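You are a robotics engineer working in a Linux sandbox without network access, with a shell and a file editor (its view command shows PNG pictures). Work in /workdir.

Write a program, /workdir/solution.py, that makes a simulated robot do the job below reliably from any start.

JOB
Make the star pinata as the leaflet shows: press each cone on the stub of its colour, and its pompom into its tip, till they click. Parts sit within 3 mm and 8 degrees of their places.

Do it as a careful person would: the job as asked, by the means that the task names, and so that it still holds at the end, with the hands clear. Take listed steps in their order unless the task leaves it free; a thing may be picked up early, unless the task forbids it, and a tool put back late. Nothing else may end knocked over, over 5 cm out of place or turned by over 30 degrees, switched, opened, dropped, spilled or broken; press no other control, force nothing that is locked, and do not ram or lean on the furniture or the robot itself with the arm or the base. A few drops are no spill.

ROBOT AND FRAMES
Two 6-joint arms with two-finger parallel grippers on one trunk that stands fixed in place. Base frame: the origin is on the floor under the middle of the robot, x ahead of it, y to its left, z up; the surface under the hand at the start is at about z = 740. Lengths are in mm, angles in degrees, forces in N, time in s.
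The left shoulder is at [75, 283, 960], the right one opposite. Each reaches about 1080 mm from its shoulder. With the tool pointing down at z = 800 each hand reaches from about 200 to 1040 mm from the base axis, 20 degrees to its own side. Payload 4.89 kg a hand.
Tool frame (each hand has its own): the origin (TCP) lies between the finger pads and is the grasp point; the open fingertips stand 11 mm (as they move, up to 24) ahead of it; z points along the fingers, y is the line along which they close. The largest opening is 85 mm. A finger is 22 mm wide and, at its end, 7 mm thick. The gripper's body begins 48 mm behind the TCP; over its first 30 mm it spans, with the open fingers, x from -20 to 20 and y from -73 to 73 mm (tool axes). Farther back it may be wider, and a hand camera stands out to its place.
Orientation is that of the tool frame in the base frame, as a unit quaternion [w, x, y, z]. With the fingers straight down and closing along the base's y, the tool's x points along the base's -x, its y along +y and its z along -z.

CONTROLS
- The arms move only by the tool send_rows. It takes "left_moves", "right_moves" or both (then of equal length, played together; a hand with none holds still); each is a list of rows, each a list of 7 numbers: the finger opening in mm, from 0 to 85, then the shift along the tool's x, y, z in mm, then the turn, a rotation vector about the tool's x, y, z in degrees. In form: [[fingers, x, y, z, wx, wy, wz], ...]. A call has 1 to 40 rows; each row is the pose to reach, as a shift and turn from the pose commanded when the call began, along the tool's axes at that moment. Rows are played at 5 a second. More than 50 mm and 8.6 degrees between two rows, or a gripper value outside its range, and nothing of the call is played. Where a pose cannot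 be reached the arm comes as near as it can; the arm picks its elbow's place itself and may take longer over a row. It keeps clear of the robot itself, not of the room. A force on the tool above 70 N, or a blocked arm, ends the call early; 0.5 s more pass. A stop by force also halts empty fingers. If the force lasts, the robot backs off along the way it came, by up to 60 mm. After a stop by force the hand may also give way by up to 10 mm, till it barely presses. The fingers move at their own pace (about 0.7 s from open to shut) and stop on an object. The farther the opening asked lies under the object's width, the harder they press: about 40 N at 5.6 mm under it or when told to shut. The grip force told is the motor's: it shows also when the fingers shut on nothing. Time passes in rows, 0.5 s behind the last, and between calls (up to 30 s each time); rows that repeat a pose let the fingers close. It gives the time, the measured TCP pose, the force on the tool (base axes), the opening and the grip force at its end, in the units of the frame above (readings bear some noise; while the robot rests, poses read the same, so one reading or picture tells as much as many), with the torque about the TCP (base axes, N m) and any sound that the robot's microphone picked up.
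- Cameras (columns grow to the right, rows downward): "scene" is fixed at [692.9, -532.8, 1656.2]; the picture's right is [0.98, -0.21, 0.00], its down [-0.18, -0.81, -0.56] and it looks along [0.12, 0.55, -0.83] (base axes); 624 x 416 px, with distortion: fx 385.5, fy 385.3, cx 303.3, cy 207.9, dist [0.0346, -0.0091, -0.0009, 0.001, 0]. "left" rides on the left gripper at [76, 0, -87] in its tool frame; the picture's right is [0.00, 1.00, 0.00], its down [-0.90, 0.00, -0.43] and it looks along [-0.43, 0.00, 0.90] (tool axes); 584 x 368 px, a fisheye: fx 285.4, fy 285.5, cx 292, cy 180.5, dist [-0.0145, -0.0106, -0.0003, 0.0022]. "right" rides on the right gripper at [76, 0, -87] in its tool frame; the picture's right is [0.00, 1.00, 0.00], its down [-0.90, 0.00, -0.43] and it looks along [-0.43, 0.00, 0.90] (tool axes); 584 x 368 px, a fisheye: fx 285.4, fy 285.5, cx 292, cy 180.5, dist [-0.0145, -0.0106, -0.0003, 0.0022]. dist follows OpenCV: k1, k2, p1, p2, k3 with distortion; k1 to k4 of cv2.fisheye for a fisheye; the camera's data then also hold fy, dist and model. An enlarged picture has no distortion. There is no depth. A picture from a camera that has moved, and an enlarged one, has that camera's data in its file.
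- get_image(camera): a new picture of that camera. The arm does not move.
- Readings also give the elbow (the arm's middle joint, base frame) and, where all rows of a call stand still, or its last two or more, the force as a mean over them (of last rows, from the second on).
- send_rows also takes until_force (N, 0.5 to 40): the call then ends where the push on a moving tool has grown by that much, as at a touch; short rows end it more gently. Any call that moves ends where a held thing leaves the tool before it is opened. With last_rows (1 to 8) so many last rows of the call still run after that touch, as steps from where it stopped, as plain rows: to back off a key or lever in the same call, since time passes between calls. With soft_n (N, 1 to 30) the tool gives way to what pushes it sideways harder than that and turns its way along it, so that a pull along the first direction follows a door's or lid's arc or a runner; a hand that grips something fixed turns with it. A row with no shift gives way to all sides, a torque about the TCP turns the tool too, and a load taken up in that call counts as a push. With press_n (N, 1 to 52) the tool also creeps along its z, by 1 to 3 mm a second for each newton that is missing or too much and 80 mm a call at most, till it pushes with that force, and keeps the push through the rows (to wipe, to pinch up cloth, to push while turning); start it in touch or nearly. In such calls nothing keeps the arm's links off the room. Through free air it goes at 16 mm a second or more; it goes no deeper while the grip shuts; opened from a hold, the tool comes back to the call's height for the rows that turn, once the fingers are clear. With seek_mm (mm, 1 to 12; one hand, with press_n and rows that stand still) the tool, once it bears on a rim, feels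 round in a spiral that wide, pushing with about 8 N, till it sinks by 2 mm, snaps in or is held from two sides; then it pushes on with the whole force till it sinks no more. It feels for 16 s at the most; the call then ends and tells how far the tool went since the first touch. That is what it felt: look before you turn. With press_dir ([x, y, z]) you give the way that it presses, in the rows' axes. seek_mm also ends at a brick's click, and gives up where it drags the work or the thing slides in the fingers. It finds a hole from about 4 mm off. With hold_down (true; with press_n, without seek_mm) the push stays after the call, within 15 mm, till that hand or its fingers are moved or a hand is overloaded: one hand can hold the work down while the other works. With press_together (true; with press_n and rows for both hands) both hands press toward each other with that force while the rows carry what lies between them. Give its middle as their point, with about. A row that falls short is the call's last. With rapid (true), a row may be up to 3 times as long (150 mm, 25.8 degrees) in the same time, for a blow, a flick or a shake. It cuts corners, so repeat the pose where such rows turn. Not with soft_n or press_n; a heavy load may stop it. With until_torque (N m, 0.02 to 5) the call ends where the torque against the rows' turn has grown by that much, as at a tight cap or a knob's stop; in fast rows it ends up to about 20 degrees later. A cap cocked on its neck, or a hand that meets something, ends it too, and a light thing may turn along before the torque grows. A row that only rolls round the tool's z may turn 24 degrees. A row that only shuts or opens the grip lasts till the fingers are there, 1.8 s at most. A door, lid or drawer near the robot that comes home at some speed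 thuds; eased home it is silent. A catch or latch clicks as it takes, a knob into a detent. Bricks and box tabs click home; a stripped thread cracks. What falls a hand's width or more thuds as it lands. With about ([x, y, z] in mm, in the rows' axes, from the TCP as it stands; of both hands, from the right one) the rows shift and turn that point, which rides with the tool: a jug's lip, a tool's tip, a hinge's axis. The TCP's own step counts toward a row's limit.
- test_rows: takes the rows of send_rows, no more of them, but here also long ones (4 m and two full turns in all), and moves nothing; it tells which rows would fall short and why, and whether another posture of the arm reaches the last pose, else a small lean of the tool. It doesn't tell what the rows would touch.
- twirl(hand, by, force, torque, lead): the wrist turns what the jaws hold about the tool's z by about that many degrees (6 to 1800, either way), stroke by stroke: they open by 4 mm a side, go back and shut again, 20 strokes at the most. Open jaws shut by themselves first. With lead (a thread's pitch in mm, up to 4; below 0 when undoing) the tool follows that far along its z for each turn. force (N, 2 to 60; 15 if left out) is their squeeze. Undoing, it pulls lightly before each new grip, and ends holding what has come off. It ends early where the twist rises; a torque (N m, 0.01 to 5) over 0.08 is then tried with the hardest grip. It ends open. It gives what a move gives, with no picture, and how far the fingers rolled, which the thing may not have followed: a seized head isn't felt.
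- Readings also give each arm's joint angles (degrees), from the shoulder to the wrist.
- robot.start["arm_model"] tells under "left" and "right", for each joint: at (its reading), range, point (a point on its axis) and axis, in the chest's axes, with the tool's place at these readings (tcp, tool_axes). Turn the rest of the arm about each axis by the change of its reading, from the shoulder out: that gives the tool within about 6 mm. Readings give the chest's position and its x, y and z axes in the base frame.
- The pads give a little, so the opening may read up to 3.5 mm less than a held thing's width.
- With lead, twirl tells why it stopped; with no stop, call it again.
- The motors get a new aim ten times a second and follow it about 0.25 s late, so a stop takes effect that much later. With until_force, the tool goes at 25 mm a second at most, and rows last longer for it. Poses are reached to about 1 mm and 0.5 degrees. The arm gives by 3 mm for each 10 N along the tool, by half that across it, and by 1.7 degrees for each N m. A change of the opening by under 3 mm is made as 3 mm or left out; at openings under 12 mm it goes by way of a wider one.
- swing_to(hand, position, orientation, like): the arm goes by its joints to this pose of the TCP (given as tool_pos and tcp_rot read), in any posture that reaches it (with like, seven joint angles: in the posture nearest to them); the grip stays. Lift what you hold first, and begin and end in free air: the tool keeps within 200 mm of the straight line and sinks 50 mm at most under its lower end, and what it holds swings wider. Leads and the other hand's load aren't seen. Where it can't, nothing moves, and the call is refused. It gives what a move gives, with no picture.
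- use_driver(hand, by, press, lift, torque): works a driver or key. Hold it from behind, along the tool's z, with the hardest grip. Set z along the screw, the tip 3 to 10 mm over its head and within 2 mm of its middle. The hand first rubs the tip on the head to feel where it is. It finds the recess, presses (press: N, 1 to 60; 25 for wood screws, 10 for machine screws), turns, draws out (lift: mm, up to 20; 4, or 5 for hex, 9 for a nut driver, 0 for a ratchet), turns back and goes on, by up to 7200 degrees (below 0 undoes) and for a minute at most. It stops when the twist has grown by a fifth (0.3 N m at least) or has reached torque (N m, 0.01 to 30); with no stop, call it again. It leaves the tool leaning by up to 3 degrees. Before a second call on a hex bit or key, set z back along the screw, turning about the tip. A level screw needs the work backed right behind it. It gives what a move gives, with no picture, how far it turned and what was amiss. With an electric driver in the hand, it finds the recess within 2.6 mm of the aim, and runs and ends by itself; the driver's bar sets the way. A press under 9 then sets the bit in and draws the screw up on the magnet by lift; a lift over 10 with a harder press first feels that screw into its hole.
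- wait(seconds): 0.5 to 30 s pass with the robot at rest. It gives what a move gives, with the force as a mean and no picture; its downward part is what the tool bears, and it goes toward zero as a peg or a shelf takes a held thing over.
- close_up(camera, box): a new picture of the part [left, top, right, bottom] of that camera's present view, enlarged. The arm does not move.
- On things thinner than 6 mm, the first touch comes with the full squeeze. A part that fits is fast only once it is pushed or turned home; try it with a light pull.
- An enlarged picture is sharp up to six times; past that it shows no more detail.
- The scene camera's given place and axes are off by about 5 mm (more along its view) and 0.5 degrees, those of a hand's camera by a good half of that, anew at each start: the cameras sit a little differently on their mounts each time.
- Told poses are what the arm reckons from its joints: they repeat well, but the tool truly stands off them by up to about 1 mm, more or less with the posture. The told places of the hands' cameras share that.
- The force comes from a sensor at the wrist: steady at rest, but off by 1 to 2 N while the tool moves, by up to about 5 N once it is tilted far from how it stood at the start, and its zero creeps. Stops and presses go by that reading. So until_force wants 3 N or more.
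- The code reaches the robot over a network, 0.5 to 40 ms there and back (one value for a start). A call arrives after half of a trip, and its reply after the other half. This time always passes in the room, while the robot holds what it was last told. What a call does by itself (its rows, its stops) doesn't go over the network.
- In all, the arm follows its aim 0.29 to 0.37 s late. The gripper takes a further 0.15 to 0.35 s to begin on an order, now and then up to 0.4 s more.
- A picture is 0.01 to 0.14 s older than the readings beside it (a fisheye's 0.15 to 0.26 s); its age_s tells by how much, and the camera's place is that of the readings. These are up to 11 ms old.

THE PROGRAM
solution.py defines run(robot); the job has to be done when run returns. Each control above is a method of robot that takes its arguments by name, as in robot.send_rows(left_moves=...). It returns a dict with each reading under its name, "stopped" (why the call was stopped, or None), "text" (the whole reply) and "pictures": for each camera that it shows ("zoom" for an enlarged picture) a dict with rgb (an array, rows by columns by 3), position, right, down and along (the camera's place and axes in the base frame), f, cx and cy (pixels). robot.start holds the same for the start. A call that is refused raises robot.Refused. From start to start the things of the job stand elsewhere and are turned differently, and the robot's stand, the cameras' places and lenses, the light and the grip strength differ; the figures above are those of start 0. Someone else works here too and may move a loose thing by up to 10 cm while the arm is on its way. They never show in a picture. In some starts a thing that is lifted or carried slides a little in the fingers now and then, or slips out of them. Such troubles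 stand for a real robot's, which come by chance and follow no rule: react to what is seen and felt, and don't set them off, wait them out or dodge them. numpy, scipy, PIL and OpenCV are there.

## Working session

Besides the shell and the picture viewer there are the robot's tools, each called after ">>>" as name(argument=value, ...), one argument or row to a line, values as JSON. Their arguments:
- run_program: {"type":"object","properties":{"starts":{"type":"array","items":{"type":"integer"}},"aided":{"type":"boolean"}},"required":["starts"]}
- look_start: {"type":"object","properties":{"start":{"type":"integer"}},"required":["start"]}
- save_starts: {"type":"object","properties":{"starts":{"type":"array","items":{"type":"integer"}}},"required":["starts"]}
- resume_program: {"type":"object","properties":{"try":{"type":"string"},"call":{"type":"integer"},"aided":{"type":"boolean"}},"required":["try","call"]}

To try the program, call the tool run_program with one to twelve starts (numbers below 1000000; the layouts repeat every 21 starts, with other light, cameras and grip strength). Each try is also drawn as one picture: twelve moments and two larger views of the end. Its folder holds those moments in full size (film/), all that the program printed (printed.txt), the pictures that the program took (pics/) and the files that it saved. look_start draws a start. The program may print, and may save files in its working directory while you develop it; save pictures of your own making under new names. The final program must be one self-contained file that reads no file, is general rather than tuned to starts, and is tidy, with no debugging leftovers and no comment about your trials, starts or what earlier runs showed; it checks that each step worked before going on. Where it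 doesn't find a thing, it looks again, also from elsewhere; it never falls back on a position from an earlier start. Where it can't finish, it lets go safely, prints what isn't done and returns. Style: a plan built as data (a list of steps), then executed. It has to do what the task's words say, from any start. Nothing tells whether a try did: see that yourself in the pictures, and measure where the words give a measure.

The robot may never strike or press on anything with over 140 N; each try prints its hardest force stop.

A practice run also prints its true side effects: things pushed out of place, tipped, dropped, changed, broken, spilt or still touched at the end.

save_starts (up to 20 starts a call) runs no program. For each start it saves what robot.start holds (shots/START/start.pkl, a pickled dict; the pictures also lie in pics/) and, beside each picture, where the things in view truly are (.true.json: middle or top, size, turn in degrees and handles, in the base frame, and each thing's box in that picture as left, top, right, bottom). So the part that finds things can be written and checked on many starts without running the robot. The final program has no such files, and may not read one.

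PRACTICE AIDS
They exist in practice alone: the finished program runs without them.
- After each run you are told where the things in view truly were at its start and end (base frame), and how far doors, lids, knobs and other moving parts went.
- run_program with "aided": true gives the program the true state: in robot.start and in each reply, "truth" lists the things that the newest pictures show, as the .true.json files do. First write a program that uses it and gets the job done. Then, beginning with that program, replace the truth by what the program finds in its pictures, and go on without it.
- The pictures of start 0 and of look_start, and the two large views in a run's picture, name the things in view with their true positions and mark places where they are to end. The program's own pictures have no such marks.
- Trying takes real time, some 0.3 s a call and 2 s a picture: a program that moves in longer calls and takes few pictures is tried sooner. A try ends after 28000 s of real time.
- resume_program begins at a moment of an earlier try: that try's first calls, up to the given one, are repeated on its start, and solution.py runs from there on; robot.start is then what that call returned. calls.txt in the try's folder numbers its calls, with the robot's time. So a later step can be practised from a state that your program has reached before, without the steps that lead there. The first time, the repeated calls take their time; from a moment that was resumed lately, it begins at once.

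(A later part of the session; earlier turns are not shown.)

```bash
cd /workdir; cat src/10_head.py; cat src/30_view.py
```

```text
"""Builds the star pinata.

For each part, the hand on its side is the worker and the other one the helper. The helper
turns the pot by its top till the part's joint faces the worker. The worker takes the part,
lines it up under both hands' cameras and slides it on. Then the helper backs the pot at the
opposite spike, and both push till the part clicks.  Lengths are in mm, angles in degrees.
"""
import copy
import itertools
import math
from collections import namedtuple

import cv2
import numpy as np
from scipy.optimize import least_squares
from scipy.spatial.transform import Rotation

# The leaflet's steps, in its order.
PLAN = [
    ("survey",),
    ("calibrate",),
    ("station", "cone"),
    ("fit", "cone", "orange"),
    ("fit", "cone", "blue"),
    ("fit", "cone", "green"),
    ("fit", "cone", "red"),
    ("fit", "cone", "purple"),
    ("fit", "cone", "pink"),
    ("fit", "cone", "yellow"),
    ("station", "pompom"),
    ("fit", "pompom", "orange"),
    ("fit", "pompom", "blue"),
    ("fit", "pompom", "red"),
    ("fit", "pompom", "purple"),
    ("fit", "pompom", "pink"),
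    ("fit", "pompom", "green"),
    ("fit", "pompom", "yellow"),
    ("inspect",),
]

# Hue, its tolerance and the least saturation of each colour.
COLOURS = {
    "orange": (21, 11, 0.64),
    "blue": (224, 17, 0.38),
    "red": (1, 13.5, 0.54),
    "purple": (271, 21, 0.32),
    "pink": (-29, 16, 0.42),
    "green": (124, 46, 0.30),
    "yellow": (48, 12, 0.56),
}
# Likewise in glare, which pales them, and in the shade, where the table's light tints them, with the range of brightness.
SHADES = [
    ("orange", 24, 12, 0.5, 0.88, 1.1),
    ("yellow", 32, 6, 0.74, 0.1, 0.65),
    ("blue", 230, 20, 0.3, 0.12, 0.7),
    ("blue", 226, 20, 0.55, 0.04, 0.2),
    ("purple", 298, 24, 0.4, 0.1, 0.5),
    ("purple", 288, 34, 0.55, 0.04, 0.2),
    ("pink", 345, 7, 0.55, 0.1, 0.55),
    ("green", 120, 40, 0.5, 0.04, 0.2),
]
RING = ["orange", "blue", "red", "purple", "pink", "green"]  # clockwise from above
TOP = "yellow"

# The kit. Profiles are (place along the axis, radius); a stub's count from the pot's middle.
TABLE = 740.0
POT_HEIGHT, POT_RADIUS, STUB_RISE = 89.3, 55.0, 25.2
FLANGE = [(50.6, 23.4), (58.1, 23.4)]
PLUG = [(58.1, 18.0), (68.6, 18.0), (75.1, 14.1)]
CONE = [(0.0, 22.4), (15.0, 22.2), (91.8, 7.15)]
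BAND = (8.9, 18.8)  # where a cone is white
BALL, FRINGE, BALL_FLAT, PEG_END, PEG_RADIUS = 13.5, 15.0, 12.2, 27.2, 2.4
BOARDS = {"cone": (220.0, 9.0), "pompom": (190.0, 22.0)}  # side and thickness
LEAFLET = (420.0, 297.0, 30.0)  # width, height and lean
SEAT = {"cone": FLANGE[1][0], "pompom": FLANGE[1][0] + CONE[-1][0] + BALL_FLAT}
OUTER_END = {"cone": CONE[-1][0], "pompom": BALL}
OVERLAP = {"cone": PLUG[-1][0] - PLUG[0][0], "pompom": PEG_END - BALL_FLAT}

PARTS = [(kind, colour) for kind in ("cone", "pompom") for colour in COLOURS]

# The work.
ATTEMPTS = 8  # at each step
SURVEYS = [[(730, 130), (730, 400)], [(810, 250), (620, 280)], [(650, 0), (660, 580)]]  # places to look down from
CALIBRATION = [(0, 58, 360, 0), (-40, 50, 250, -50), (0, 42, 230, 0), (40, 55, 280, 60)]  # azimuth, rise, distance, roll
PUSHES = (9, 16, 21, 25, 29, 33, 35, 35)  # forces in N with which a part is pressed, till it clicks
GIVE = 0.38  # how far an arm yields to each newton
SQUEEZE = {"cone": 4.3, "pompom": 10.0}  # how far under a part's width the fingers are sent: card caves in under a full grip
APPROACH, LIFT, RELEASE = 45.0, 40.0, 11.0  # way in to a grasp, way up from it, opening to let go
STANDOFF, CLEAR = 14.0, 40.0  # where a part first stops before its joint, and the helper's fingers behind the pot
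VIEWING = 80.0  # opening for a free view
SERVING = 100.0  # azimuth, towards the worker, of the stub that is served

UP = np.array([0.0, 0.0, 1.0])


class Trouble(Exception):
    """A step did not go as planned."""


# ------------------------------------------------------------------ geometry

class Pose(namedtuple("Pose", "p R")):
    """A place and three axes (the columns of R)."""

    @property
    def z(self):
        return self.R[:, 2]

    def apply(self, points):
        return np.asarray(points, float) @ self.R.T + self.p

    def times(self, other):
        return Pose(self.apply(other.p), self.R @ other.R)

    def inverse(self):
        return Pose(-self.p @ self.R, self.R.T)

    def shifted(self, by):
        return Pose(self.p + by, self.R)

    def backed(self, by):
        return self.shifted(-by * self.z)


def norm(v):
    return math.sqrt(np.dot(v, v))


def unit(v):
    return np.asarray(v, float) / max(norm(v), 1e-9)


def cross(a, b):
    return np.array([a[1] * b[2] - a[2] * b[1], a[2] * b[0] - a[0] * b[2], a[0] * b[1] - a[1] * b[0]])


def wrap(degrees):
    return (degrees + 180.0) % 360.0 - 180.0


def heading(azimuth, rise=0.0):
    a, e = math.radians(azimuth), math.radians(rise)
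    return np.array([math.cos(a) * math.cos(e), math.sin(a) * math.cos(e), math.sin(e)])


def azimuth_of(v):
    return math.degrees(math.atan2(v[1], v[0]))


def angle(a, b):
    return math.degrees(math.atan2(norm(cross(a, b)), float(np.dot(a, b))))


def spin(vector):
    """Rotation matrix of a rotation vector in degrees."""
    return cv2.Rodrigues(np.radians(np.asarray(vector, float)))[0]


def spin_of(R):
    return Rotation.from_matrix(R).as_rotvec(degrees=True)


def swing(a, b):
    """Rotation vector of the least turn that takes direction a to b."""
    return unit(cross(a, b)) * angle(a, b)


def frame(z, x=None):
    """Axes with the given z, and x as near to the given one as can be."""
    z = unit(z)
    if x is None or norm(cross(z, x)) < 1e-4:
        x = np.eye(3)[np.argmin(np.abs(z))]
    x = unit(x - z * np.dot(x, z))
    return np.column_stack([x, cross(z, x), z])


def revolve(profile, count=40):
    turn = np.linspace(0, 2 * np.pi, count, endpoint=False)
    return np.vstack([np.c_[r * np.cos(turn), r * np.sin(turn), np.full(count, s)] for s, r in profile])


def sphere(count):
    """Evenly spread unit vectors."""
    z, turn = np.linspace(-1, 1, 2 * count + 1)[1::2], np.arange(count) * math.pi * (3 - math.sqrt(5))
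    return np.c_[np.sqrt(1 - z * z) * np.cos(turn), np.sqrt(1 - z * z) * np.sin(turn), z]


def cone_radius(s):
    return float(np.interp(s, *zip(*CONE)))


def pot_pose(x, y, yaw):
    """The pot stands upright; its x axis points to the first stub of the ring."""
    return Pose(np.array([x, y, TABLE + POT_HEIGHT]), spin([0, 0, yaw]))


def upright(pot):
    """A pot's measured pose, set straight on the table."""
    return pot_pose(pot.p[0], pot.p[1], azimuth_of(pot.R[:, 0]))


def stub_pose(colour, out=0.0):
    """A frame on a stub's axis, in the pot's frame; z points outward."""
    axis = UP if colour == TOP else heading(-60 * RING.index(colour), STUB_RISE)
    return Pose(axis * out, frame(axis, UP))


BALL_PROFILE = [(FRINGE * math.sin(t), FRINGE * math.cos(t)) for t in np.linspace(-0.95, 1.3, 14)]
PEG_PROFILE = [(-PEG_END, 1.3), (4.0 - PEG_END, PEG_RADIUS), (-BALL_FLAT, PEG_RADIUS)]
DIRECTIONS = sphere(6000)
OUTLINE = {"cone": revolve(CONE), "pompom": revolve(BALL_PROFILE, 28), "ball": sphere(400) * FRINGE}
PEG = revolve(PEG_PROFILE, 20)
STUB = revolve([(s - SEAT["cone"], r) for s, r in FLANGE + PLUG], 20)  # in the frame of its cone
TAKER = {"cone": STUB, "pompom": revolve([(65.0, cone_radius(65.0)), CONE[-1]], 20)}  # what takes a part, likewise
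SEAMS = [revolve([(s, cone_radius(s)), (s + way, cone_radius(s + way))]) for s, way in zip(BAND, (-1, 1))]

# A convex piece of a body; or a seam: a ring where the colour ends, followed by a ring on its coloured side.
Piece = namedtuple("Piece", "points colour seam", defaults=[False])


def part_pieces(kind, colour):
    """The pieces of a cone, a pompom or just its ball; a peg has no colour of its own."""
    extras = {"cone": [Piece(seam, colour, True) for seam in SEAMS], "pompom": [Piece(PEG, None)], "ball": []}
    return [Piece(OUTLINE[kind], colour)] + extras[kind]


def pot_pieces(fitted):
    """The coloured pieces of the pot with the parts that it bears."""
    pieces = []
    for colour in COLOURS:
        pieces.append(Piece(stub_pose(colour).apply(revolve(FLANGE)), colour))
        if ("cone", colour) not in fitted:
            pieces.append(Piece(stub_pose(colour).apply(revolve(PLUG)), colour))
    for kind, colour in fitted:
        pieces.append(Piece(stub_pose(colour, SEAT[kind]).apply(OUTLINE[kind]), colour))
    return pieces


# ------------------------------------------------------------------ pictures

def camera_pose(picture):
    axes = np.array([picture["right"], picture["down"], picture["along"]], float).T
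    return Pose(np.array(picture["position"], float), Rotation.from_matrix(axes).as_matrix())


class View:
    """An enlarged picture with its camera and a colour label for each pixel."""

    def __init__(self, picture, side, mount_error):
        self.side, self.told = side, camera_pose(picture)
        self.f, self.centre = float(picture["f"]), np.array([picture["cx"], picture["cy"]], float)
        self.correct(mount_error)
        self.rgb = np.asarray(picture["rgb"], np.float32) / 255
        self.hidden = np.zeros(self.rgb.shape[:2], np.uint8)
        self.hands = np.zeros_like(self.hidden)  # where a hand may be
        hue, saturation, value = cv2.split(cv2.cvtColor(cv2.GaussianBlur(self.rgb, (0, 0), 0.8), cv2.COLOR_RGB2HSV))
        masks = {colour: (np.abs(wrap(hue - h)) < width) & (saturation > least) & (value > 0.1)
                 for colour, (h, width, least) in COLOURS.items()}
        for colour, h, width, least, darkest, lightest in SHADES:
            masks[colour] |= (np.abs(hue - h) < width) & (saturation > least) & (value > darkest) & (value < lightest)
        masks["tan"] = (np.abs(hue - 27) < 16) & (saturation > 0.2) & (value > 0.15)
        masks["wood"] = masks["tan"] & ~masks["orange"] & ~masks["yellow"]
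        masks["white"] = (saturation < 0.2) & (value > 0.8 * np.median(value))
        self.mask = {name: mask.astype(np.uint8) for name, mask in masks.items()}
        drab = ~np.any(list(masks.values()), 0) | (value < 0.18) | masks["wood"] & (value < 0.5 * np.median(value))
        self.drab = cv2.dilate(cv2.erode(drab.astype(np.uint8), np.ones((5, 5))), np.ones((9, 9)))  # what may be a hand

    def correct(self, error):
        self.camera = self.told.times(Pose(np.array(error[:3], float), spin(error[3:])))

    def project(self, points):
        v = (points - self.camera.p) @ self.camera.R
        return v[..., :2] / np.maximum(v[..., 2:], 5.0) * self.f + self.centre

    def rays(self, pixels):
        pixels = np.asarray(pixels, float)
        v = np.concatenate([(pixels - self.centre) / self.f, np.ones(pixels.shape[:-1] + (1,))], -1)
        return v @ self.camera.R.T / np.linalg.norm(v, axis=-1, keepdims=True)

    def on_level(self, pixels, z):
        rays = self.rays(pixels)
        return self.camera.p + rays * (z - self.camera.p[2]) / np.minimum(rays[..., 2:], -1e-3)

    def scale(self, point):
        """Pixels to the mm at a point."""
        return self.f / max((point - self.camera.p) @ self.camera.z, 5.0)

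    def sample(self, image, pixels, outside=0.0):
        grid = np.asarray(pixels, np.float32)
        flat = grid.reshape(-1, grid.shape[-2], 2)
        blocks = [cv2.remap(image, flat[i:i + 30000], None, cv2.INTER_LINEAR, borderValue=[outside] * 3)
                  for i in range(0, len(flat), 30000)]
        return np.concatenate(blocks).reshape(grid.shape[:-1] + image.shape[2:])

    def sees(self, points):
        pixels = np.atleast_2d(self.project(points))
        return self.sample(self.hidden, pixels, 1) == 0

    def paint(self, points, canvas=None):
        """The filled outline of a convex body."""
        canvas = np.zeros_like(self.hidden) if canvas is None else canvas
        pixels = np.clip(self.project(points), -20000, 20000).astype(np.float32)
        cv2.fillConvexPoly(canvas, np.round(cv2.convexHull(pixels) * 4).astype(np.int32), 1, shift=2)
        return canvas

    def without(self, bodies):
        """The same view with these convex bodies marked as hiding what lies behind them."""
        view = copy.copy(self)
        view.hidden = self.hidden.copy()
        for points in bodies:
            if ((points - self.camera.p) @ self.camera.z).min() > 10:
                self.paint(points, view.hidden)
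        return view

    def hide(self, pose, boxes):
        """Marks what a hand covers: the drab pixels within its boxes."""
        corners = [pose.apply(list(itertools.product(*zip(np.subtract(lo, 2), np.add(hi, 2))))) for lo, hi, _ in boxes]
        self.hands |= self.without(corners).hidden
        self.hidden |= self.hands & self.drab

    def facing(self, ring, least):
        """The sides of a ring that face the camera, as indices of their two ends."""
        outward, sight = ring - ring.mean(0), self.camera.p - ring
        first = np.flatnonzero((outward * sight).sum(1) > least * norm(outward[0]) * norm(sight[0]))
        return first, (first + 1) % len(ring)

    def edges(self, pieces, index, reach):
        """Finds the picture's edges across the outline of one piece.

        Gives for each edge two of the piece's points with the share between them, the
        outline's normal, and the edge's pixel. A piece without a colour takes any edge.
        """
        points, colour, seam = pieces[index]
        pixels = self.project(points)
        if seam:
            hull, follow = self.facing(points[:len(points) // 2], 0.3)
            inner = pixels[hull + len(points) // 2]
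        else:
            hull = cv2.convexHull(pixels.astype(np.float32), returnPoints=False)[:, 0]
            follow, inner = np.roll(hull, -1), pixels.mean(0)
        if len(hull) < 3 or np.ptp(pixels, axis=0).max() > 4000:
            return None
        run = pixels[follow] - pixels[hull]
        length = np.maximum(np.linalg.norm(run, axis=1), 1e-6)
        start = np.r_[0, np.cumsum(length)]
        along = np.arange(0, start[-1], np.clip(start[-1] / 150, 2.5, 8.0))
        k = np.searchsorted(start, along, "right") - 1
        share = (along - start[k]) / length[k]
        spot = pixels[hull[k]] + run[k] * share[:, None]
        normal = np.c_[run[k, 1], -run[k, 0]] / length[k, None]
        normal *= np.sign(((pixels[hull] - inner)[k] * normal).sum(1))[:, None]

        cover = self.hidden.copy()
        for other in pieces[:index] + pieces[index + 1:]:
            if other.colour and colour in (other.colour, None) and not (seam or other.seam):
                self.paint(other.points, cover)
        free = self.sample(cover, spot + 1.5 * normal, 1) == 0
        reach = max(2.0, round(reach * self.scale(points.mean(0))))
        shade = round(3 * self.scale(points.mean(0)))  # a shaded rim may lose its colour this far in
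        offset = np.arange(-reach - 4 - shade, reach + 4.1, 0.5)
        line = spot[:, None] + normal[:, None] * offset[None, :, None]
        profile = self.sample(self.rgb, line)
        slope = np.linalg.norm(profile[:, 4:] - profile[:, :-4], axis=2) ** 2
        slope = np.pad(slope, ((0, 0), (2, 2)))
        if colour is None:
            score = np.sqrt(slope) / (profile.mean((1, 2))[:, None] + 0.05) / 0.12
            nearness = 1 - 0.5 * (offset / reach) ** 2
        else:
            inside = self.sample(self.mask[colour].astype(np.float32), line, 0.5)
            last = np.maximum.accumulate(np.where(inside > 0.9, np.arange(len(offset)), -len(offset)), 1)
            tint = np.take_along_axis(profile, np.maximum(last, 0)[..., None], 1)
            alike = np.linalg.norm(profile - tint, axis=2) < np.minimum(0.1, 0.35 * np.linalg.norm(tint, axis=2))
            inside[alike & (np.arange(len(offset)) - last < 2 * shade)] = 1
            inside[self.sample(self.hidden, line) > 0] = 0.5
            score = cv2.filter2D(inside, -1, np.r_[np.ones(7), 0, -np.ones(7)][None] / 7)
            nearness = 1 - 0.15 * np.abs(offset) / reach
        best = np.argmax((score * nearness)[:, 8 + 2 * shade:-8], 1) + 8 + 2 * shade
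        good = free & (score[np.arange(len(best)), best] > 0.75)
        window = best[:, None] + np.arange(-5, 6)
        weight = np.take_along_axis(slope, window, 1)
        weight = np.maximum(weight - 0.3 * weight.max(1, keepdims=True), 0) + 1e-12
        edge = spot + normal * ((weight * offset[window]).sum(1) / weight.sum(1))[:, None]
        if not good.any():
            return None
        return hull[k][good], follow[k][good], share[good], normal[good], edge[good]


def fit_outlines(views, bodies, place, spread, reaches):
    """Moves bodies till their outlines lie on the pictures' edges.

    bodies are lists of pieces; place(x) gives their poses (and may correct the cameras).
    The result x is held near zero with the given spread; the reaches (mm) narrow the search in turn.
    """
    spread = np.asarray(spread, float)
    x = np.zeros(len(spread))
    for reach in reaches:
        poses, found = place(x), []
        pieces = [piece._replace(points=pose.apply(piece.points)) for pose, body in zip(poses, bodies) for piece in body]
        for b, body in enumerate(bodies):
            for view in views:
                rows = []
                for i, (points, _, _) in enumerate(body, sum(map(len, bodies[:b]))):
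                    hit = view.edges(pieces, i, reach)
                    if hit:
                        first, second, share, normal, edge = hit
                        rows.append(np.c_[points[first] + (points[second] - points[first]) * share[:, None],
                                          normal, edge])
                if rows:
                    rows = np.vstack(rows)
                    found.append((b, view, rows, view.scale(poses[b].apply(rows[:, :3].mean(0)))))

        def residuals(x):
            poses = place(x)
            gaps = [((view.project(poses[b].apply(rows[:, :3])) - rows[:, 5:]) * rows[:, 3:5]).sum(1) / scale
                    for b, view, rows, scale in found]
            gap = np.concatenate(gaps + [np.zeros(0)]) / max(0.25, reach / 4)
            return np.r_[0.5 * np.sign(gap) * np.sqrt(np.log1p(gap ** 2)), x / spread]

        x = least_squares(residuals, x, x_scale=spread, max_nfev=8).x
    return x


def nudged(pose, x):
    """The pose shifted by x[:3] and leant by x[3:5] about its own x and y."""
    return Pose(pose.p + x[:3], pose.R @ spin([x[3], x[4], 0]))


def slid(pot, x):
    """The pot shifted on the table by x[:2] and turned by x[2]."""
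    return Pose(pot.p + [x[0], x[1], 0], spin([0, 0, x[2]]) @ pot.R)


def likeness(views, pieces, pose):
    """How well the first piece's colour fills its outline, but for its band, and ends there: 0 to 1; None if unseen."""
    points, colour, scores = pose.apply(pieces[0].points), pieces[0].colour, []
    rings = [pose.apply(piece.points[:len(piece.points) // 2]) for piece in pieces if piece.seam]
    for view in views:
        if ((points - view.camera.p) @ view.camera.z).min() < 30:
            continue
        hull = cv2.convexHull(view.project(points).astype(np.float32))[:, 0]
        rim = math.ceil(5 * view.scale(points[0]))
        low = np.maximum(np.floor(hull.min(0)).astype(int) - rim, 0)
        high = np.minimum(np.ceil(hull.max(0)).astype(int) + rim + 1, view.hidden.shape[::-1])
        if (high <= low).any():
            continue
        window = np.s_[low[1]:high[1], low[0]:high[0]]
        corners = np.round((hull - low) * 4).astype(np.int32)
        shape = cv2.fillConvexPoly(np.zeros_like(view.hidden[window]), corners, 1, shift=2)
        around = cv2.polylines(shape.copy(), [corners], True, 1, 2 * rim, shift=2) > shape
        for piece in pieces[1:]:
            if piece.colour and not piece.seam:
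                around &= view.paint(pose.apply(piece.points))[window] == 0
        band = np.zeros_like(shape)
        if rings:
            first, second = view.facing(rings[0], 0.0)
            lower, upper = np.round((view.project(np.array(rings)) - low) * 4).astype(np.int32)
            cv2.fillPoly(band, list(np.stack([lower[first], lower[second], upper[second], upper[first]], 1)), 1, shift=2)
        shown, tinted = view.hidden[window] == 0, view.mask[colour][window] > 0
        inside = shown & (shape > 0)
        if inside.sum() > 0.3 * cv2.contourArea(hull):
            scores.append((inside & (tinted ^ (band > 0))).sum() / (inside.sum() + (around & shown & tinted).sum()))
    return float(np.mean(scores)) if scores else None
```

View /workdir/runs/043_start119/film.png

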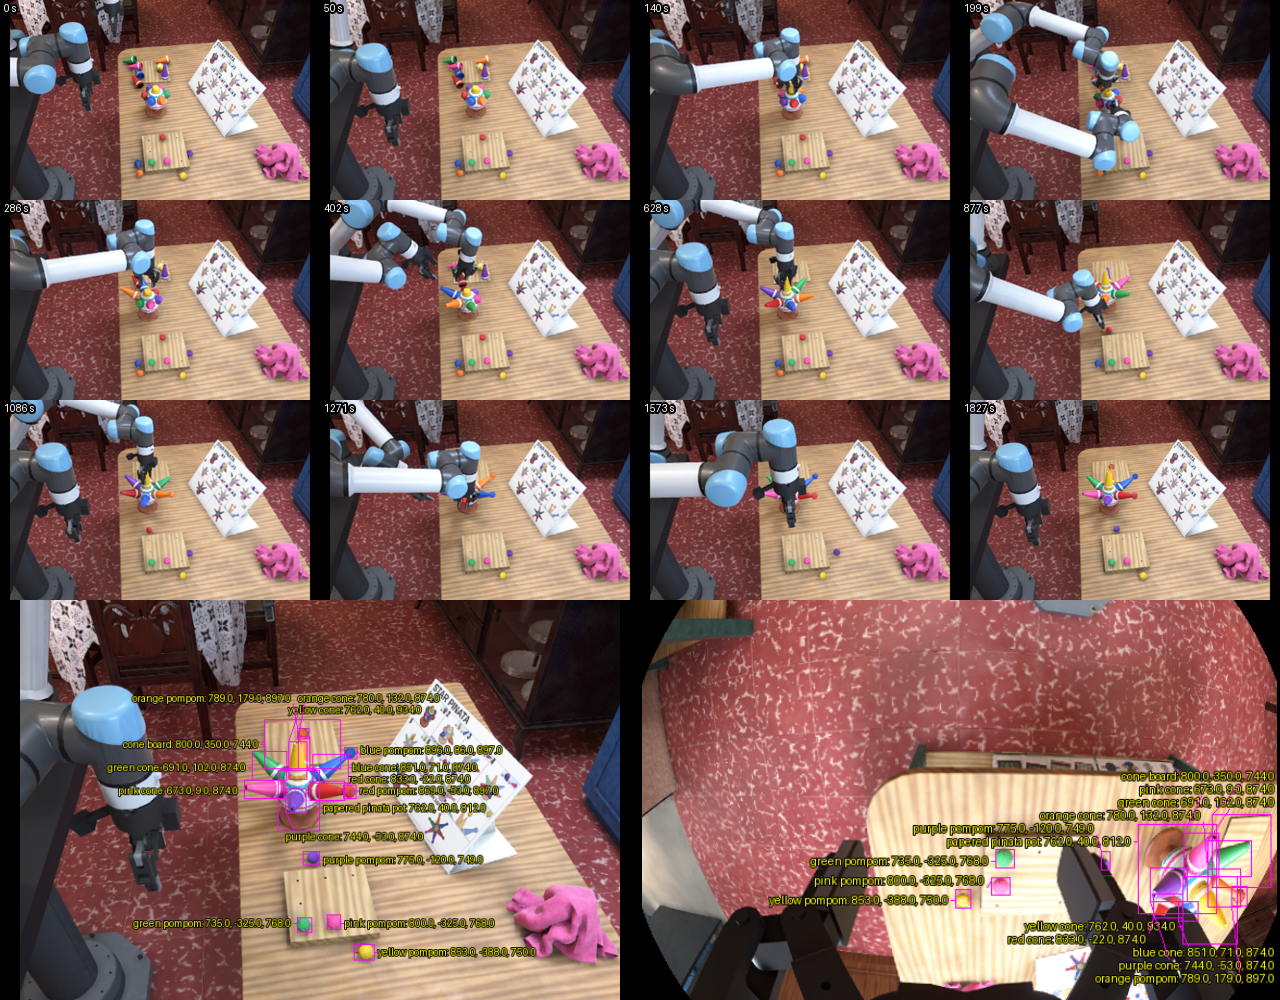

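```bash
cd /workdir; cat src/40_find.py
```

```text
# ------------------------------------------------------------------ finding things

WORK_AREA = ((520.0, -760.0), (1120.0, 760.0))  # what the arms can reach of the table's level


def blobs(view, colour, level, least, most):
    """Middles, on the given level, of the colour's patches that measure least to most mm2."""
    _, _, stats, middles = cv2.connectedComponentsWithStats(view.mask[colour] * (view.hidden == 0).astype(np.uint8))
    for area, pixel in zip(stats[1:, cv2.CC_STAT_AREA], middles[1:]):
        point = view.on_level(pixel, level)
        inside = (point[:2] > WORK_AREA[0]).all() and (point[:2] < WORK_AREA[1]).all()
        if inside and least < area / view.scale(point) ** 2 < most:
            yield pixel


def find_pot(views, fitted):
    """The pot's pose, from the colours of its stubs or cones; None if it isn't in the views."""
    height, out = TABLE + POT_HEIGHT, {colour: 100.0 if ("cone", colour) in fitted else 66.0 for colour in COLOURS}
    yaws = np.radians(np.arange(0, 360, 5.0))
    offsets = np.array(list(itertools.product(np.arange(-24, 25, 4.0), repeat=2)))
    best, best_score = None, 0.5
    for view in views:
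        for pixel in blobs(view, TOP, height + out[TOP], 600, 9000):
            middles = np.c_[view.on_level(pixel, height + out[TOP])[:2] + offsets, np.full(len(offsets), height)]
            score, count = 0.0, 1.0
            for colour in COLOURS:
                for x, y, z in stub_pose(colour, out[colour]).apply(revolve([(0, 9.0)], 4)):
                    turned = np.c_[x * np.cos(yaws) - y * np.sin(yaws), x * np.sin(yaws) + y * np.cos(yaws), z + 0 * yaws]
                    for other in views:
                        pixels = other.project(middles[:, None] + turned)
                        shown = other.sample(other.hidden, pixels, 1) == 0
                        score, count = score + shown * other.sample(other.mask[colour], pixels), count + shown
            score = score / np.maximum(count, 20)
            if score.max() > best_score:
                i, j = np.unravel_index(np.argmax(score), score.shape)
                best, best_score = pot_pose(*middles[i, :2], math.degrees(yaws[j])), score.max()
    if best is None:
        return None
    return slid(best, fit_outlines(views, [pot_pieces(fitted)], lambda x: [slid(best, x)], [8, 8, 8], (9, 5, 2.5, 1.2)))


def pot_likeness(view, pot, fitted):
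    """How well a view shows the pot's nearer stubs or cones at this pose: 0 to 1."""
    scores = []
    for colour in COLOURS:
        seat = pot.times(stub_pose(colour, SEAT["cone"]))
        if seat.z @ unit(view.camera.p - pot.p) > 0.1:
            body, *seams = part_pieces("cone", colour) if ("cone", colour) in fitted else [Piece(STUB, colour)]
            scores.append(likeness([view], [Piece(np.vstack([body.points, STUB]), colour)] + seams, seat))
    scores = sorted(score for score in scores if score is not None)
    return float(np.mean(scores[len(scores) // 2:])) if scores else 0.0


def refit_pot(view, pot, fitted):
    """How like the pot a view is at the best pose near the given one, and that pose."""
    fits = []
    for turn in (0, -8, 8):
        start = slid(upright(pot), [0, 0, turn])
        pose = slid(start, fit_outlines([view], [pot_pieces(fitted)], lambda x: [slid(start, x)], [5, 5, 5], (7, 3, 1.5)))
        fits.append((pot_likeness(view, pose, fitted), pose))
        if fits[-1][0] > 0.85:
            break
    return max(fits, key=lambda fit: fit[0])


def fit_cameras(views, pot):
    """The pot's pose and each hand camera's mounting error, from views of the bare pot."""
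    def errors(x):
        return {"left": x[3:9], "right": x[9:]}

    def place(x):
        for view in views:
            view.correct(errors(x)[view.side])
        return [slid(pot, x)]

    x = fit_outlines(views, [pot_pieces([])], place, [10, 10, 10] + [4, 4, 4, 0.4, 0.4, 0.4] * 2, (8, 4, 2, 1, 1))
    return place(x)[0], errors(x)


def guesses(view, kind, colour):
    """Poses that a part may have if it makes one of the view's patches of its colour."""
    if kind == "pompom":
        for pixel in blobs(view, colour, TABLE + BALL_FLAT, 200, 1500):
            for lift in (0.0, BOARDS[kind][1]):
                yield Pose(view.on_level(pixel, TABLE + BALL_FLAT + lift), np.eye(3))
        return
    for pixel in blobs(view, colour, TABLE + 25, 500, 6000):
        yield Pose(view.on_level(pixel, TABLE + 45) - 38 * UP, np.eye(3))
        for azimuth in range(0, 360, 15):
            yield Pose(view.on_level(pixel, TABLE + 21), frame(heading(azimuth, -7))).backed(48)


def rough_pieces(kind, colour):
    """What can be found of a part before its axis is known."""
    return part_pieces(kind if kind == "cone" else "ball", colour)


def refit(views, kind, colour, pose, reaches):
    """The pose near the given one at which a cone or a pompom's ball fits the pictures best."""
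    rise = 6.0 if len(views) > 1 else 3.0 if kind == "cone" else 1.0
    lean = 1e-3 if kind == "pompom" else 1.5 if angle(pose.z, UP) < 8 else 10.0
    x = fit_outlines(views, [rough_pieces(kind, colour)], lambda x: [nudged(pose, x)], [6, 6, rise, lean, lean], reaches)
    return nudged(pose, x)


def find_part(views, kind, colour, prior=None):
    """The pose of a loose part and how like it the pictures are there (a pompom's axis stays open)."""
    def rated(poses):
        scores = [likeness(views, rough_pieces(kind, colour), pose) or 0.0 for pose in poses]
        return [(scores[i], poses[i]) for i in np.argsort(scores)[::-1] if scores[i] > 0.2]

    poses = [pose for view in views for pose in guesses(view, kind, colour)]
    tries = [pose for _, pose in rated(poses)[:3]] + [pose for _, pose in rated([prior] if prior else [])]
    fits = rated([refit(views, kind, colour, pose, (9, 5, 2.5, 1.5)) for pose in tries])
    return fits[0] if fits else (0.0, None)


def fringe_lines(view, centre, colour):
    """Normals, line directions and weights of the slits and tiers seen on a pompom's ball."""
    scale = view.scale(centre)
    grey = cv2.GaussianBlur(np.log(view.rgb.max(2) + 0.03), (0, 0), max(0.6, 0.1 * scale))
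    gx, gy = cv2.Scharr(grey, -1, 1, 0), cv2.Scharr(grey, -1, 0, 1)
    tensor = cv2.GaussianBlur(np.dstack([gx * gx - gy * gy, 2 * gx * gy, gx * gx + gy * gy]), (0, 0), max(0.8, 0.3 * scale))
    normals = DIRECTIONS[DIRECTIONS @ unit(view.camera.p - centre) > 0.42]
    points = centre + normals * (BALL + FRINGE) / 2
    shown = view.sees(points) & (view.sample(cv2.erode(view.mask[colour], np.ones((5, 5))), view.project(points)) > 0)
    if shown.sum() < 30:
        return np.zeros((0, 7))
    normals, pixels = normals[shown], view.project(points[shown])
    a, b, power = view.sample(tensor, pixels).T + 1e-9
    turn = 0.5 * np.arctan2(b, a)
    lines = np.cross(np.cross(view.rays(pixels), view.rays(pixels + np.c_[-np.sin(turn), np.cos(turn)])), normals)
    weight = (a * a + b * b) / power ** 2 * np.minimum(np.sqrt(power / np.median(power)), 2)
    return np.c_[normals, lines / np.linalg.norm(lines, axis=1, keepdims=True), weight]


def fringe_score(axes, lines):
    """How well the fringe runs along the meridians and parallels about each axis (at most 1)."""
    u, v = axes @ lines[:, 3:6].T, axes @ np.cross(lines[:, :3], lines[:, 3:6]).T
    return (2 * ((u * u - v * v) / (u * u + v * v + 1e-3)) ** 2 - 1) @ lines[:, 6] / (lines[:, 6].sum() + 1e-9)


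def peg_score(view, centre, colour, axes):
    """Evidence in one view for a wooden peg that points against each of the axes."""
    spine = centre - axes[:, None] * np.linspace(BALL_FLAT + 1.5, PEG_END - 2.5, 9)[None, :, None]
    sight = spine - view.camera.p
    sight /= np.linalg.norm(sight, axis=2, keepdims=True)
    across = np.cross(sight, axes[:, None])
    breadth = np.linalg.norm(across, axis=2)
    across /= breadth[..., None] + 1e-9
    depth = ((spine - centre) * sight).sum(2)
    clear = np.linalg.norm(spine - centre - depth[..., None] * sight, axis=2) > FRINGE + 0.5
    shown = (clear | (depth < 0)) & (view.sample(view.hidden, view.project(spine), 1) == 0)
    grey = np.log(view.rgb + 0.04)
    steps = []
    for side in (across, -across):
        inner, middle, outer, beyond = (view.sample(grey, view.project(spine + side * (PEG_RADIUS + out)))
                                        for out in (-1.6, -0.55, 0.55, 1.6))
        steps.append(np.linalg.norm(middle - outer, axis=2)
                     - 0.35 * np.linalg.norm(outer - beyond, axis=2) - 0.1 * np.linalg.norm(inner - middle, axis=2))
    first, second = np.clip(np.array(steps) / 0.2, 0, 1)
    tan, tinted = (view.sample(view.mask[name], view.project(spine)) > 0 for name in ("tan", colour))
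    evidence = np.where(clear, (0.3 * (first + second) + np.minimum(first, second) - 0.5) * breadth, 0.5 - 1.2 * (tinted & tan))
    evidence -= 1.2 * ~tan
    bare = shown & clear  # a peg is evenly shaded along its length
    streaks = np.linalg.norm(np.diff(view.sample(grey, view.project(spine)), axis=1), axis=2) * bare[:, 1:] * bare[:, :-1]
    return (evidence * shown).mean(1) - np.clip(streaks.max(1) - 0.15, 0, 0.3)


def find_axis(views, centre, colour, plausible):
    """A pompom's axis from its fringe and its peg; plausible(axes) rates axes beforehand."""
    lines, coarse = np.vstack([fringe_lines(view, centre, colour) for view in views]), DIRECTIONS[::2]

    def pegs(axes):
        return sum(peg_score(view, centre, colour, axes) for view in views)

    rating = fringe_score(coarse, lines[::2]) + plausible(coarse)
    seeds = [coarse[np.argmax(rating + pegs(coarse))]]
    for _ in range(3):
        seeds.append(coarse[np.argmax(rating)])
        rating[coarse @ seeds[-1] > 0.93] = -np.inf
    fan = np.array([unit([x, y, 1]) for x, y in itertools.product(np.tan(np.radians(np.arange(-14, 14.1, 1.4))), repeat=2)])
    axes = np.vstack([fan @ frame(seed).T for seed in seeds])
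    return axes[np.argmax(fringe_score(axes, lines) + plausible(axes) + pegs(axes))]


def resting_axes(centre):
    """Rates a resting pompom's axes: the peg can't reach into the table; mostly it lies on it or stands."""
    def plausible(axes):
        tip = centre[2] - PEG_END * axes[:, 2]
        return 0.15 * (np.abs(tip - TABLE - 2) < 3) - 2.0 * (tip < TABLE - 3) - 0.3 * (tip > centre[2] + 14)
    return plausible


def resting_pompom(views, colour, centre, ground):
    """The pose of a loose pompom whose ball has been found above the given level."""
    sight = unit(sum(unit(view.camera.p - centre) for view in views))
    grounded = centre[2] - BALL_FLAT - ground < 8
    centre = centre + grounded * sight * (ground + BALL_FLAT - centre[2]) / sight[2]
    pose = Pose(centre, frame(find_axis(views, centre, colour, resting_axes(centre))))
    spread = [2, 2, 0.2 if grounded else 2, 4, 4]
    pose = nudged(pose, fit_outlines(views, [part_pieces("pompom", colour)], lambda x: [nudged(pose, x)], spread, (2, 1.5, 1)))
    return Pose(pose.p, np.eye(3)) if angle(pose.z, UP) < 12 else pose


def ball_score(view, centres, colour, by_hand=1.0):
    """How well a pompom's ball at each of the centres explains where a view shows its colour (at most 0).

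    Colour that is missing where a hand may be counts with the given weight.
    """
    ring, score = revolve([(0, 1.0)], 36) @ frame(view.camera.p - centres[0]).T, 0.0
    for radius in (9.0, 11.0, 12.5, 15.8, 17.5, 19.5):
        pixels = view.project(centres[:, None] + radius * ring)
        tinted = view.sample(view.mask[colour], pixels) > 0
        wrong = ~tinted * np.where(view.sample(view.hands, pixels), by_hand, 1.0) if radius < BALL else tinted
        score -= (wrong * (view.sample(view.hidden, pixels, 1) == 0)).mean(1)
    return score


def slipped_pompom(views, colour, pose, tool):
    """A held pompom's rough pose: the own camera tells where it lies in the picture, the other one how deep."""
    own, other = views

    def plausible(axes):
        return 0.5 * (axes @ pose.z - 1) - 2.0 * (axes @ pose.z < 0.3)

    sight, steps = frame(pose.p - own.camera.p), np.arange(-9, 9.1, 0.5)
    offsets = np.array(list(itertools.product(steps, steps, [0])))
    centres = pose.p + offsets @ sight.T
    score = ball_score(own, centres, colour) - (offsets ** 2).sum(1) / 2000 - ((centres - tool.p) @ tool.R[:, 1] / 5) ** 2
    centre = centres[score > score.max() - 0.03].mean(0)
    centres = centre + np.outer(steps, unit(centre - own.camera.p))
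    rating = 2 * ball_score(other, centres, colour, 0.3) - (steps / 14) ** 2
    axis = find_axis([own], centre, colour, plausible)
    axes = np.array([spin(unit(cross(sight[:, 2], axis)) * turn) @ axis for turn in range(-30, 31, 2)])
    lines = np.vstack([fringe_lines(view, centres[np.argmax(rating)], colour) for view in views])
    score = rating[:, None] + [peg_score(other, each, colour, axes) for each in centres]
    score += fringe_score(axes, lines) + plausible(axes) + peg_score(own, centre, colour, axes)
    i, j = np.unravel_index(np.argmax(score), score.shape)
    return Pose(centres[i], spin(swing(pose.z, axes[j])) @ pose.R)


def slipped_cone(views, colour, pose, tool):
    """A held cone's rough pose: it may have slid or turned between the fingers."""
    pads, options = tool.p + 12 * tool.z, []
    for turn, x, z in itertools.product(range(-32, 33, 8), (-7, 0, 7), (-7, 0, 7)):
        R = spin(tool.R[:, 1] * turn)
        slipped = Pose(pads + R @ (pose.p - pads) + tool.R @ [x, 0, z], R @ pose.R)
        score = likeness(views, part_pieces("cone", colour), slipped) or 0.0
        options.append((score - abs(turn) / 600 - math.hypot(x, z) / 300, slipped))
    return max(options, key=lambda option: option[0])[1]


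def align(views, part, pose, pot, fitted):
    """The pot's pose behind a part. The arms don't quite agree on where things are: a second camera is set right."""
    first, *others = views
    eyes, beyond = [view.camera for view in others], first.without([pose.apply(OUTLINE[part[0]])])

    def place(x):
        for view, eye in zip(others, eyes):
            view.camera = eye.shifted(x[3:])
        return [slid(pot, x)]

    return place(fit_outlines([beyond, *others], [pot_pieces(fitted)], place, [4, 4, 3, 0.7, 0.7, 0.7], (4, 2, 1.2)))[0]


def fit_joint(views, part, pose, pot, fitted):
    """The poses of a part and of the pot that is to take it, from aligned pictures by one hand or by each."""
    eyes, (body, *marks) = [view.camera for view in views], part_pieces(*part)

    def place(x):
        for view, eye in zip(views[1:], eyes[1:]):
            view.camera = eye.shifted(x[12:])
        moved = nudged(pose, x)
        return [moved, Pose(pot.p + x[5:8], spin(x[8:11]) @ pot.R), Pose(moved.p, moved.R * (1 + x[11]))]

    size, reaches = (1e-4, (7, 4, 2, 1.2)) if part[0] == "cone" else (0.05, (2, 1.5, 1, 1))  # a fringe has no sure size
    spread = [4, 4, 4, 6, 6] + [4, 4, 1, 1, 1, 3] + [size] + [0.7] * 3
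    return place(fit_outlines(views, [marks, pot_pieces(fitted), [body]], place, spread, reaches))[:2]


def taker_likeness(view, taker, pot, fitted):
    """How well a view shows the piece of the pot that is to take a part, as far as nearer spikes leave it in sight."""
    def depth(piece):
        return norm(pot.apply(piece.points.mean(0)) - view.camera.p)

    pieces = pot_pieces(fitted)
    nearer = [pot.apply(piece.points) for piece in pieces if piece.colour != taker.colour and depth(piece) < depth(taker)]
    return likeness([view.without(nearer)], [taker] + [piece for piece in pieces if piece.colour == taker.colour], pot) or 0.0


def find_held(views, part, pose, tool, pot, fitted):
    """The poses of a part that is held before its joint and of the pot; None unless both hands' pictures show them."""
    kind, colour = part
    pot, taker = align(views, part, pose, pot, fitted), stub_pose(colour, SEAT["cone"]).apply(TAKER[kind])
    apart, best, best_score = [view.without([pot.apply(taker)]) for view in views], None, 0.55
    slipped = (slipped_cone if kind == "cone" else slipped_pompom)(apart, colour, pose, tool)
    for rough in [pose] * (kind == "cone") + [slipped]:
        copies = [copy.copy(view) for view in views]
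        poses = fit_joint(copies, part, rough, pot, fitted)
        scores = [likeness([view], part_pieces(*part), poses[0]) or 0.0 for view in copies]
        if kind == "pompom":  # from the side a finger hides the ball, but the peg has to show
            scores[1] = copies[1].sees(poses[0].apply(PEG[:40])).mean()
        beyond = [view.without([poses[0].apply(OUTLINE[kind])]) for view in copies]
        met = max(taker_likeness(view, Piece(taker, colour), poses[1], fitted) for view in beyond)
        if met > 0.7 and min(scores) > 0.38 and np.mean(scores) > best_score:
            best, best_score = poses, np.mean(scores)
    return best


def top_view(view, low, high, level, step):
    """The pixels of a level grid (rows along x, columns along y) and which of them are in sight."""
    x, y = np.meshgrid(np.arange(low[0], high[0], step), np.arange(low[1], high[1], step), indexing="ij")
    pixels = view.project(np.dstack([x, y, np.full_like(x, level)]))
    return pixels, view.sample(view.hidden, pixels, 1) == 0


def find_board(views, kind, near):
    """The pose of a board's top about a place: it is a little yellower than the table and has sharp edges."""
    (side, thickness), step = BOARDS[kind], 2.0
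    low, level = near[:2] - 290, TABLE + thickness
    tint, sharp, count = 0.0, 0.0, 1e-3
    for view in views:
        pixels, shown = top_view(view, low, low + 580, level, step)
        wood = shown & (view.sample(cv2.erode(view.mask["wood"], np.ones((3, 3))), pixels) > 0)
        if wood.sum() < 2000:
            continue
        red, green, blue = cv2.split(cv2.GaussianBlur(view.sample(view.rgb, pixels), (0, 0), 0.7))
        yellow = (green - blue) / np.maximum(red - blue, 0.02)
        grey = np.log(green + 0.03)
        detail = grey - cv2.GaussianBlur(grey, (0, 0), 1.5)
        slopes = np.dstack([cv2.Sobel(detail, -1, 0, 1), cv2.Sobel(detail, -1, 1, 0)])
        tint = tint + wood * np.clip((yellow - np.median(yellow[wood])) / 0.1, -0.6, 1.2)
        sharp = sharp + wood[..., None] * slopes / 0.12
        count = count + wood
    if np.ndim(count) == 0:
        return None
    tint, sharp = tint / count, sharp / count[..., None]
    x, y = np.meshgrid(*[np.arange(-90, 91) * step] * 2, indexing="ij")
    best, best_score = None, 0.15
    for yaw in np.arange(0, 90, 1.5):
        ahead, left = heading(yaw)[:2], heading(yaw + 90)[:2]
        u, v = np.abs(x * ahead[0] + y * ahead[1]), np.abs(x * left[0] + y * left[1])
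        out = np.maximum(u, v) - side / 2
        band = np.clip(-out / step, -1, 1) * (np.abs(out) < 20)
        score = cv2.filter2D(tint, -1, band / (band > 0).sum(), borderType=cv2.BORDER_CONSTANT)
        for normal, part in ((ahead, u >= v), (left, u < v)):
            line = np.clip(1 - np.abs(out) / step, 0, 1) * part
            score += cv2.filter2D(np.minimum(np.abs(sharp @ normal), 1), -1, 0.35 * line / line.sum(),
                                  borderType=cv2.BORDER_CONSTANT)
        if score.max() > best_score:
            middle = low + step * np.array(np.unravel_index(np.argmax(score), score.shape))
            best, best_score = Pose(np.r_[middle, level], spin([0, 0, yaw])), score.max()
    return best


def find_table(views):
    """The convex outline (x, y) of the largest patch of wood on the table's level."""
    low, high, step, found = np.array([400.0, -1000.0]), (1200.0, 1000.0), 4.0, False
    for view in views:
        pixels, shown = top_view(view, low, high, TABLE, step)
        patch = (shown & (view.sample(view.mask["wood"], pixels) > 0)).astype(np.uint8)
        found = found | (cv2.morphologyEx(patch, cv2.MORPH_OPEN, np.ones((6, 6))) > 0)
    count, labels, stats, _ = cv2.connectedComponentsWithStats(found.astype(np.uint8))
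    if count < 2 or stats[1:, cv2.CC_STAT_AREA].max() < 400:
        return None
    cells = np.argwhere(labels == 1 + np.argmax(stats[1:, cv2.CC_STAT_AREA]))
    return cv2.convexHull((cells * step + low).astype(np.float32))


def find_leaflet(views):
    """The leaning leaflet as a box (pose, half sizes), white inside its rim and not outside; None if there is none."""
    width, height, lean = LEAFLET
    half, upward = np.array([width, 0.0, height]) / 2, heading(0, 90 - lean)
    rim = np.array([[u, 0, v] for u, v in itertools.product(np.linspace(-1, 1, 9), repeat=2) if 1 in (abs(u), abs(v))])
    whites = [(2 * view.mask["white"].astype(np.float32) - 1) * (view.hidden == 0) for view in views]
    score, pose = 0.0, Pose(np.array([1100.0, 0.0, TABLE + half[2] * upward[2]]), frame(upward, heading(90)))
    for step, deep, wide, turns in ((20.0, 10, 25, 9), (4.0, 6, 6, 6)):
        places = pose.p + step * np.array(list(itertools.product(range(-deep, deep + 1), range(-wide, wide + 1), [0])))
        fits = []
        for axes in (spin(UP * turn * step / 4) @ pose.R for turn in range(-turns, turns + 1)):
            inner, outer = (np.mean([view.sample(white, view.project(places[:, None] + rim * (half + out) @ axes.T))
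                                     for view, white in zip(views, whites)], (0, 2)) for out in (-step - 2, step + 2))
            fits.append(((inner - outer).max(), Pose(places[np.argmax(inner - outer)], axes)))
        score, pose = max(fits, key=lambda fit: fit[0])
    return (pose, half + [15, 12, 10]) if score > 0.25 else None
```

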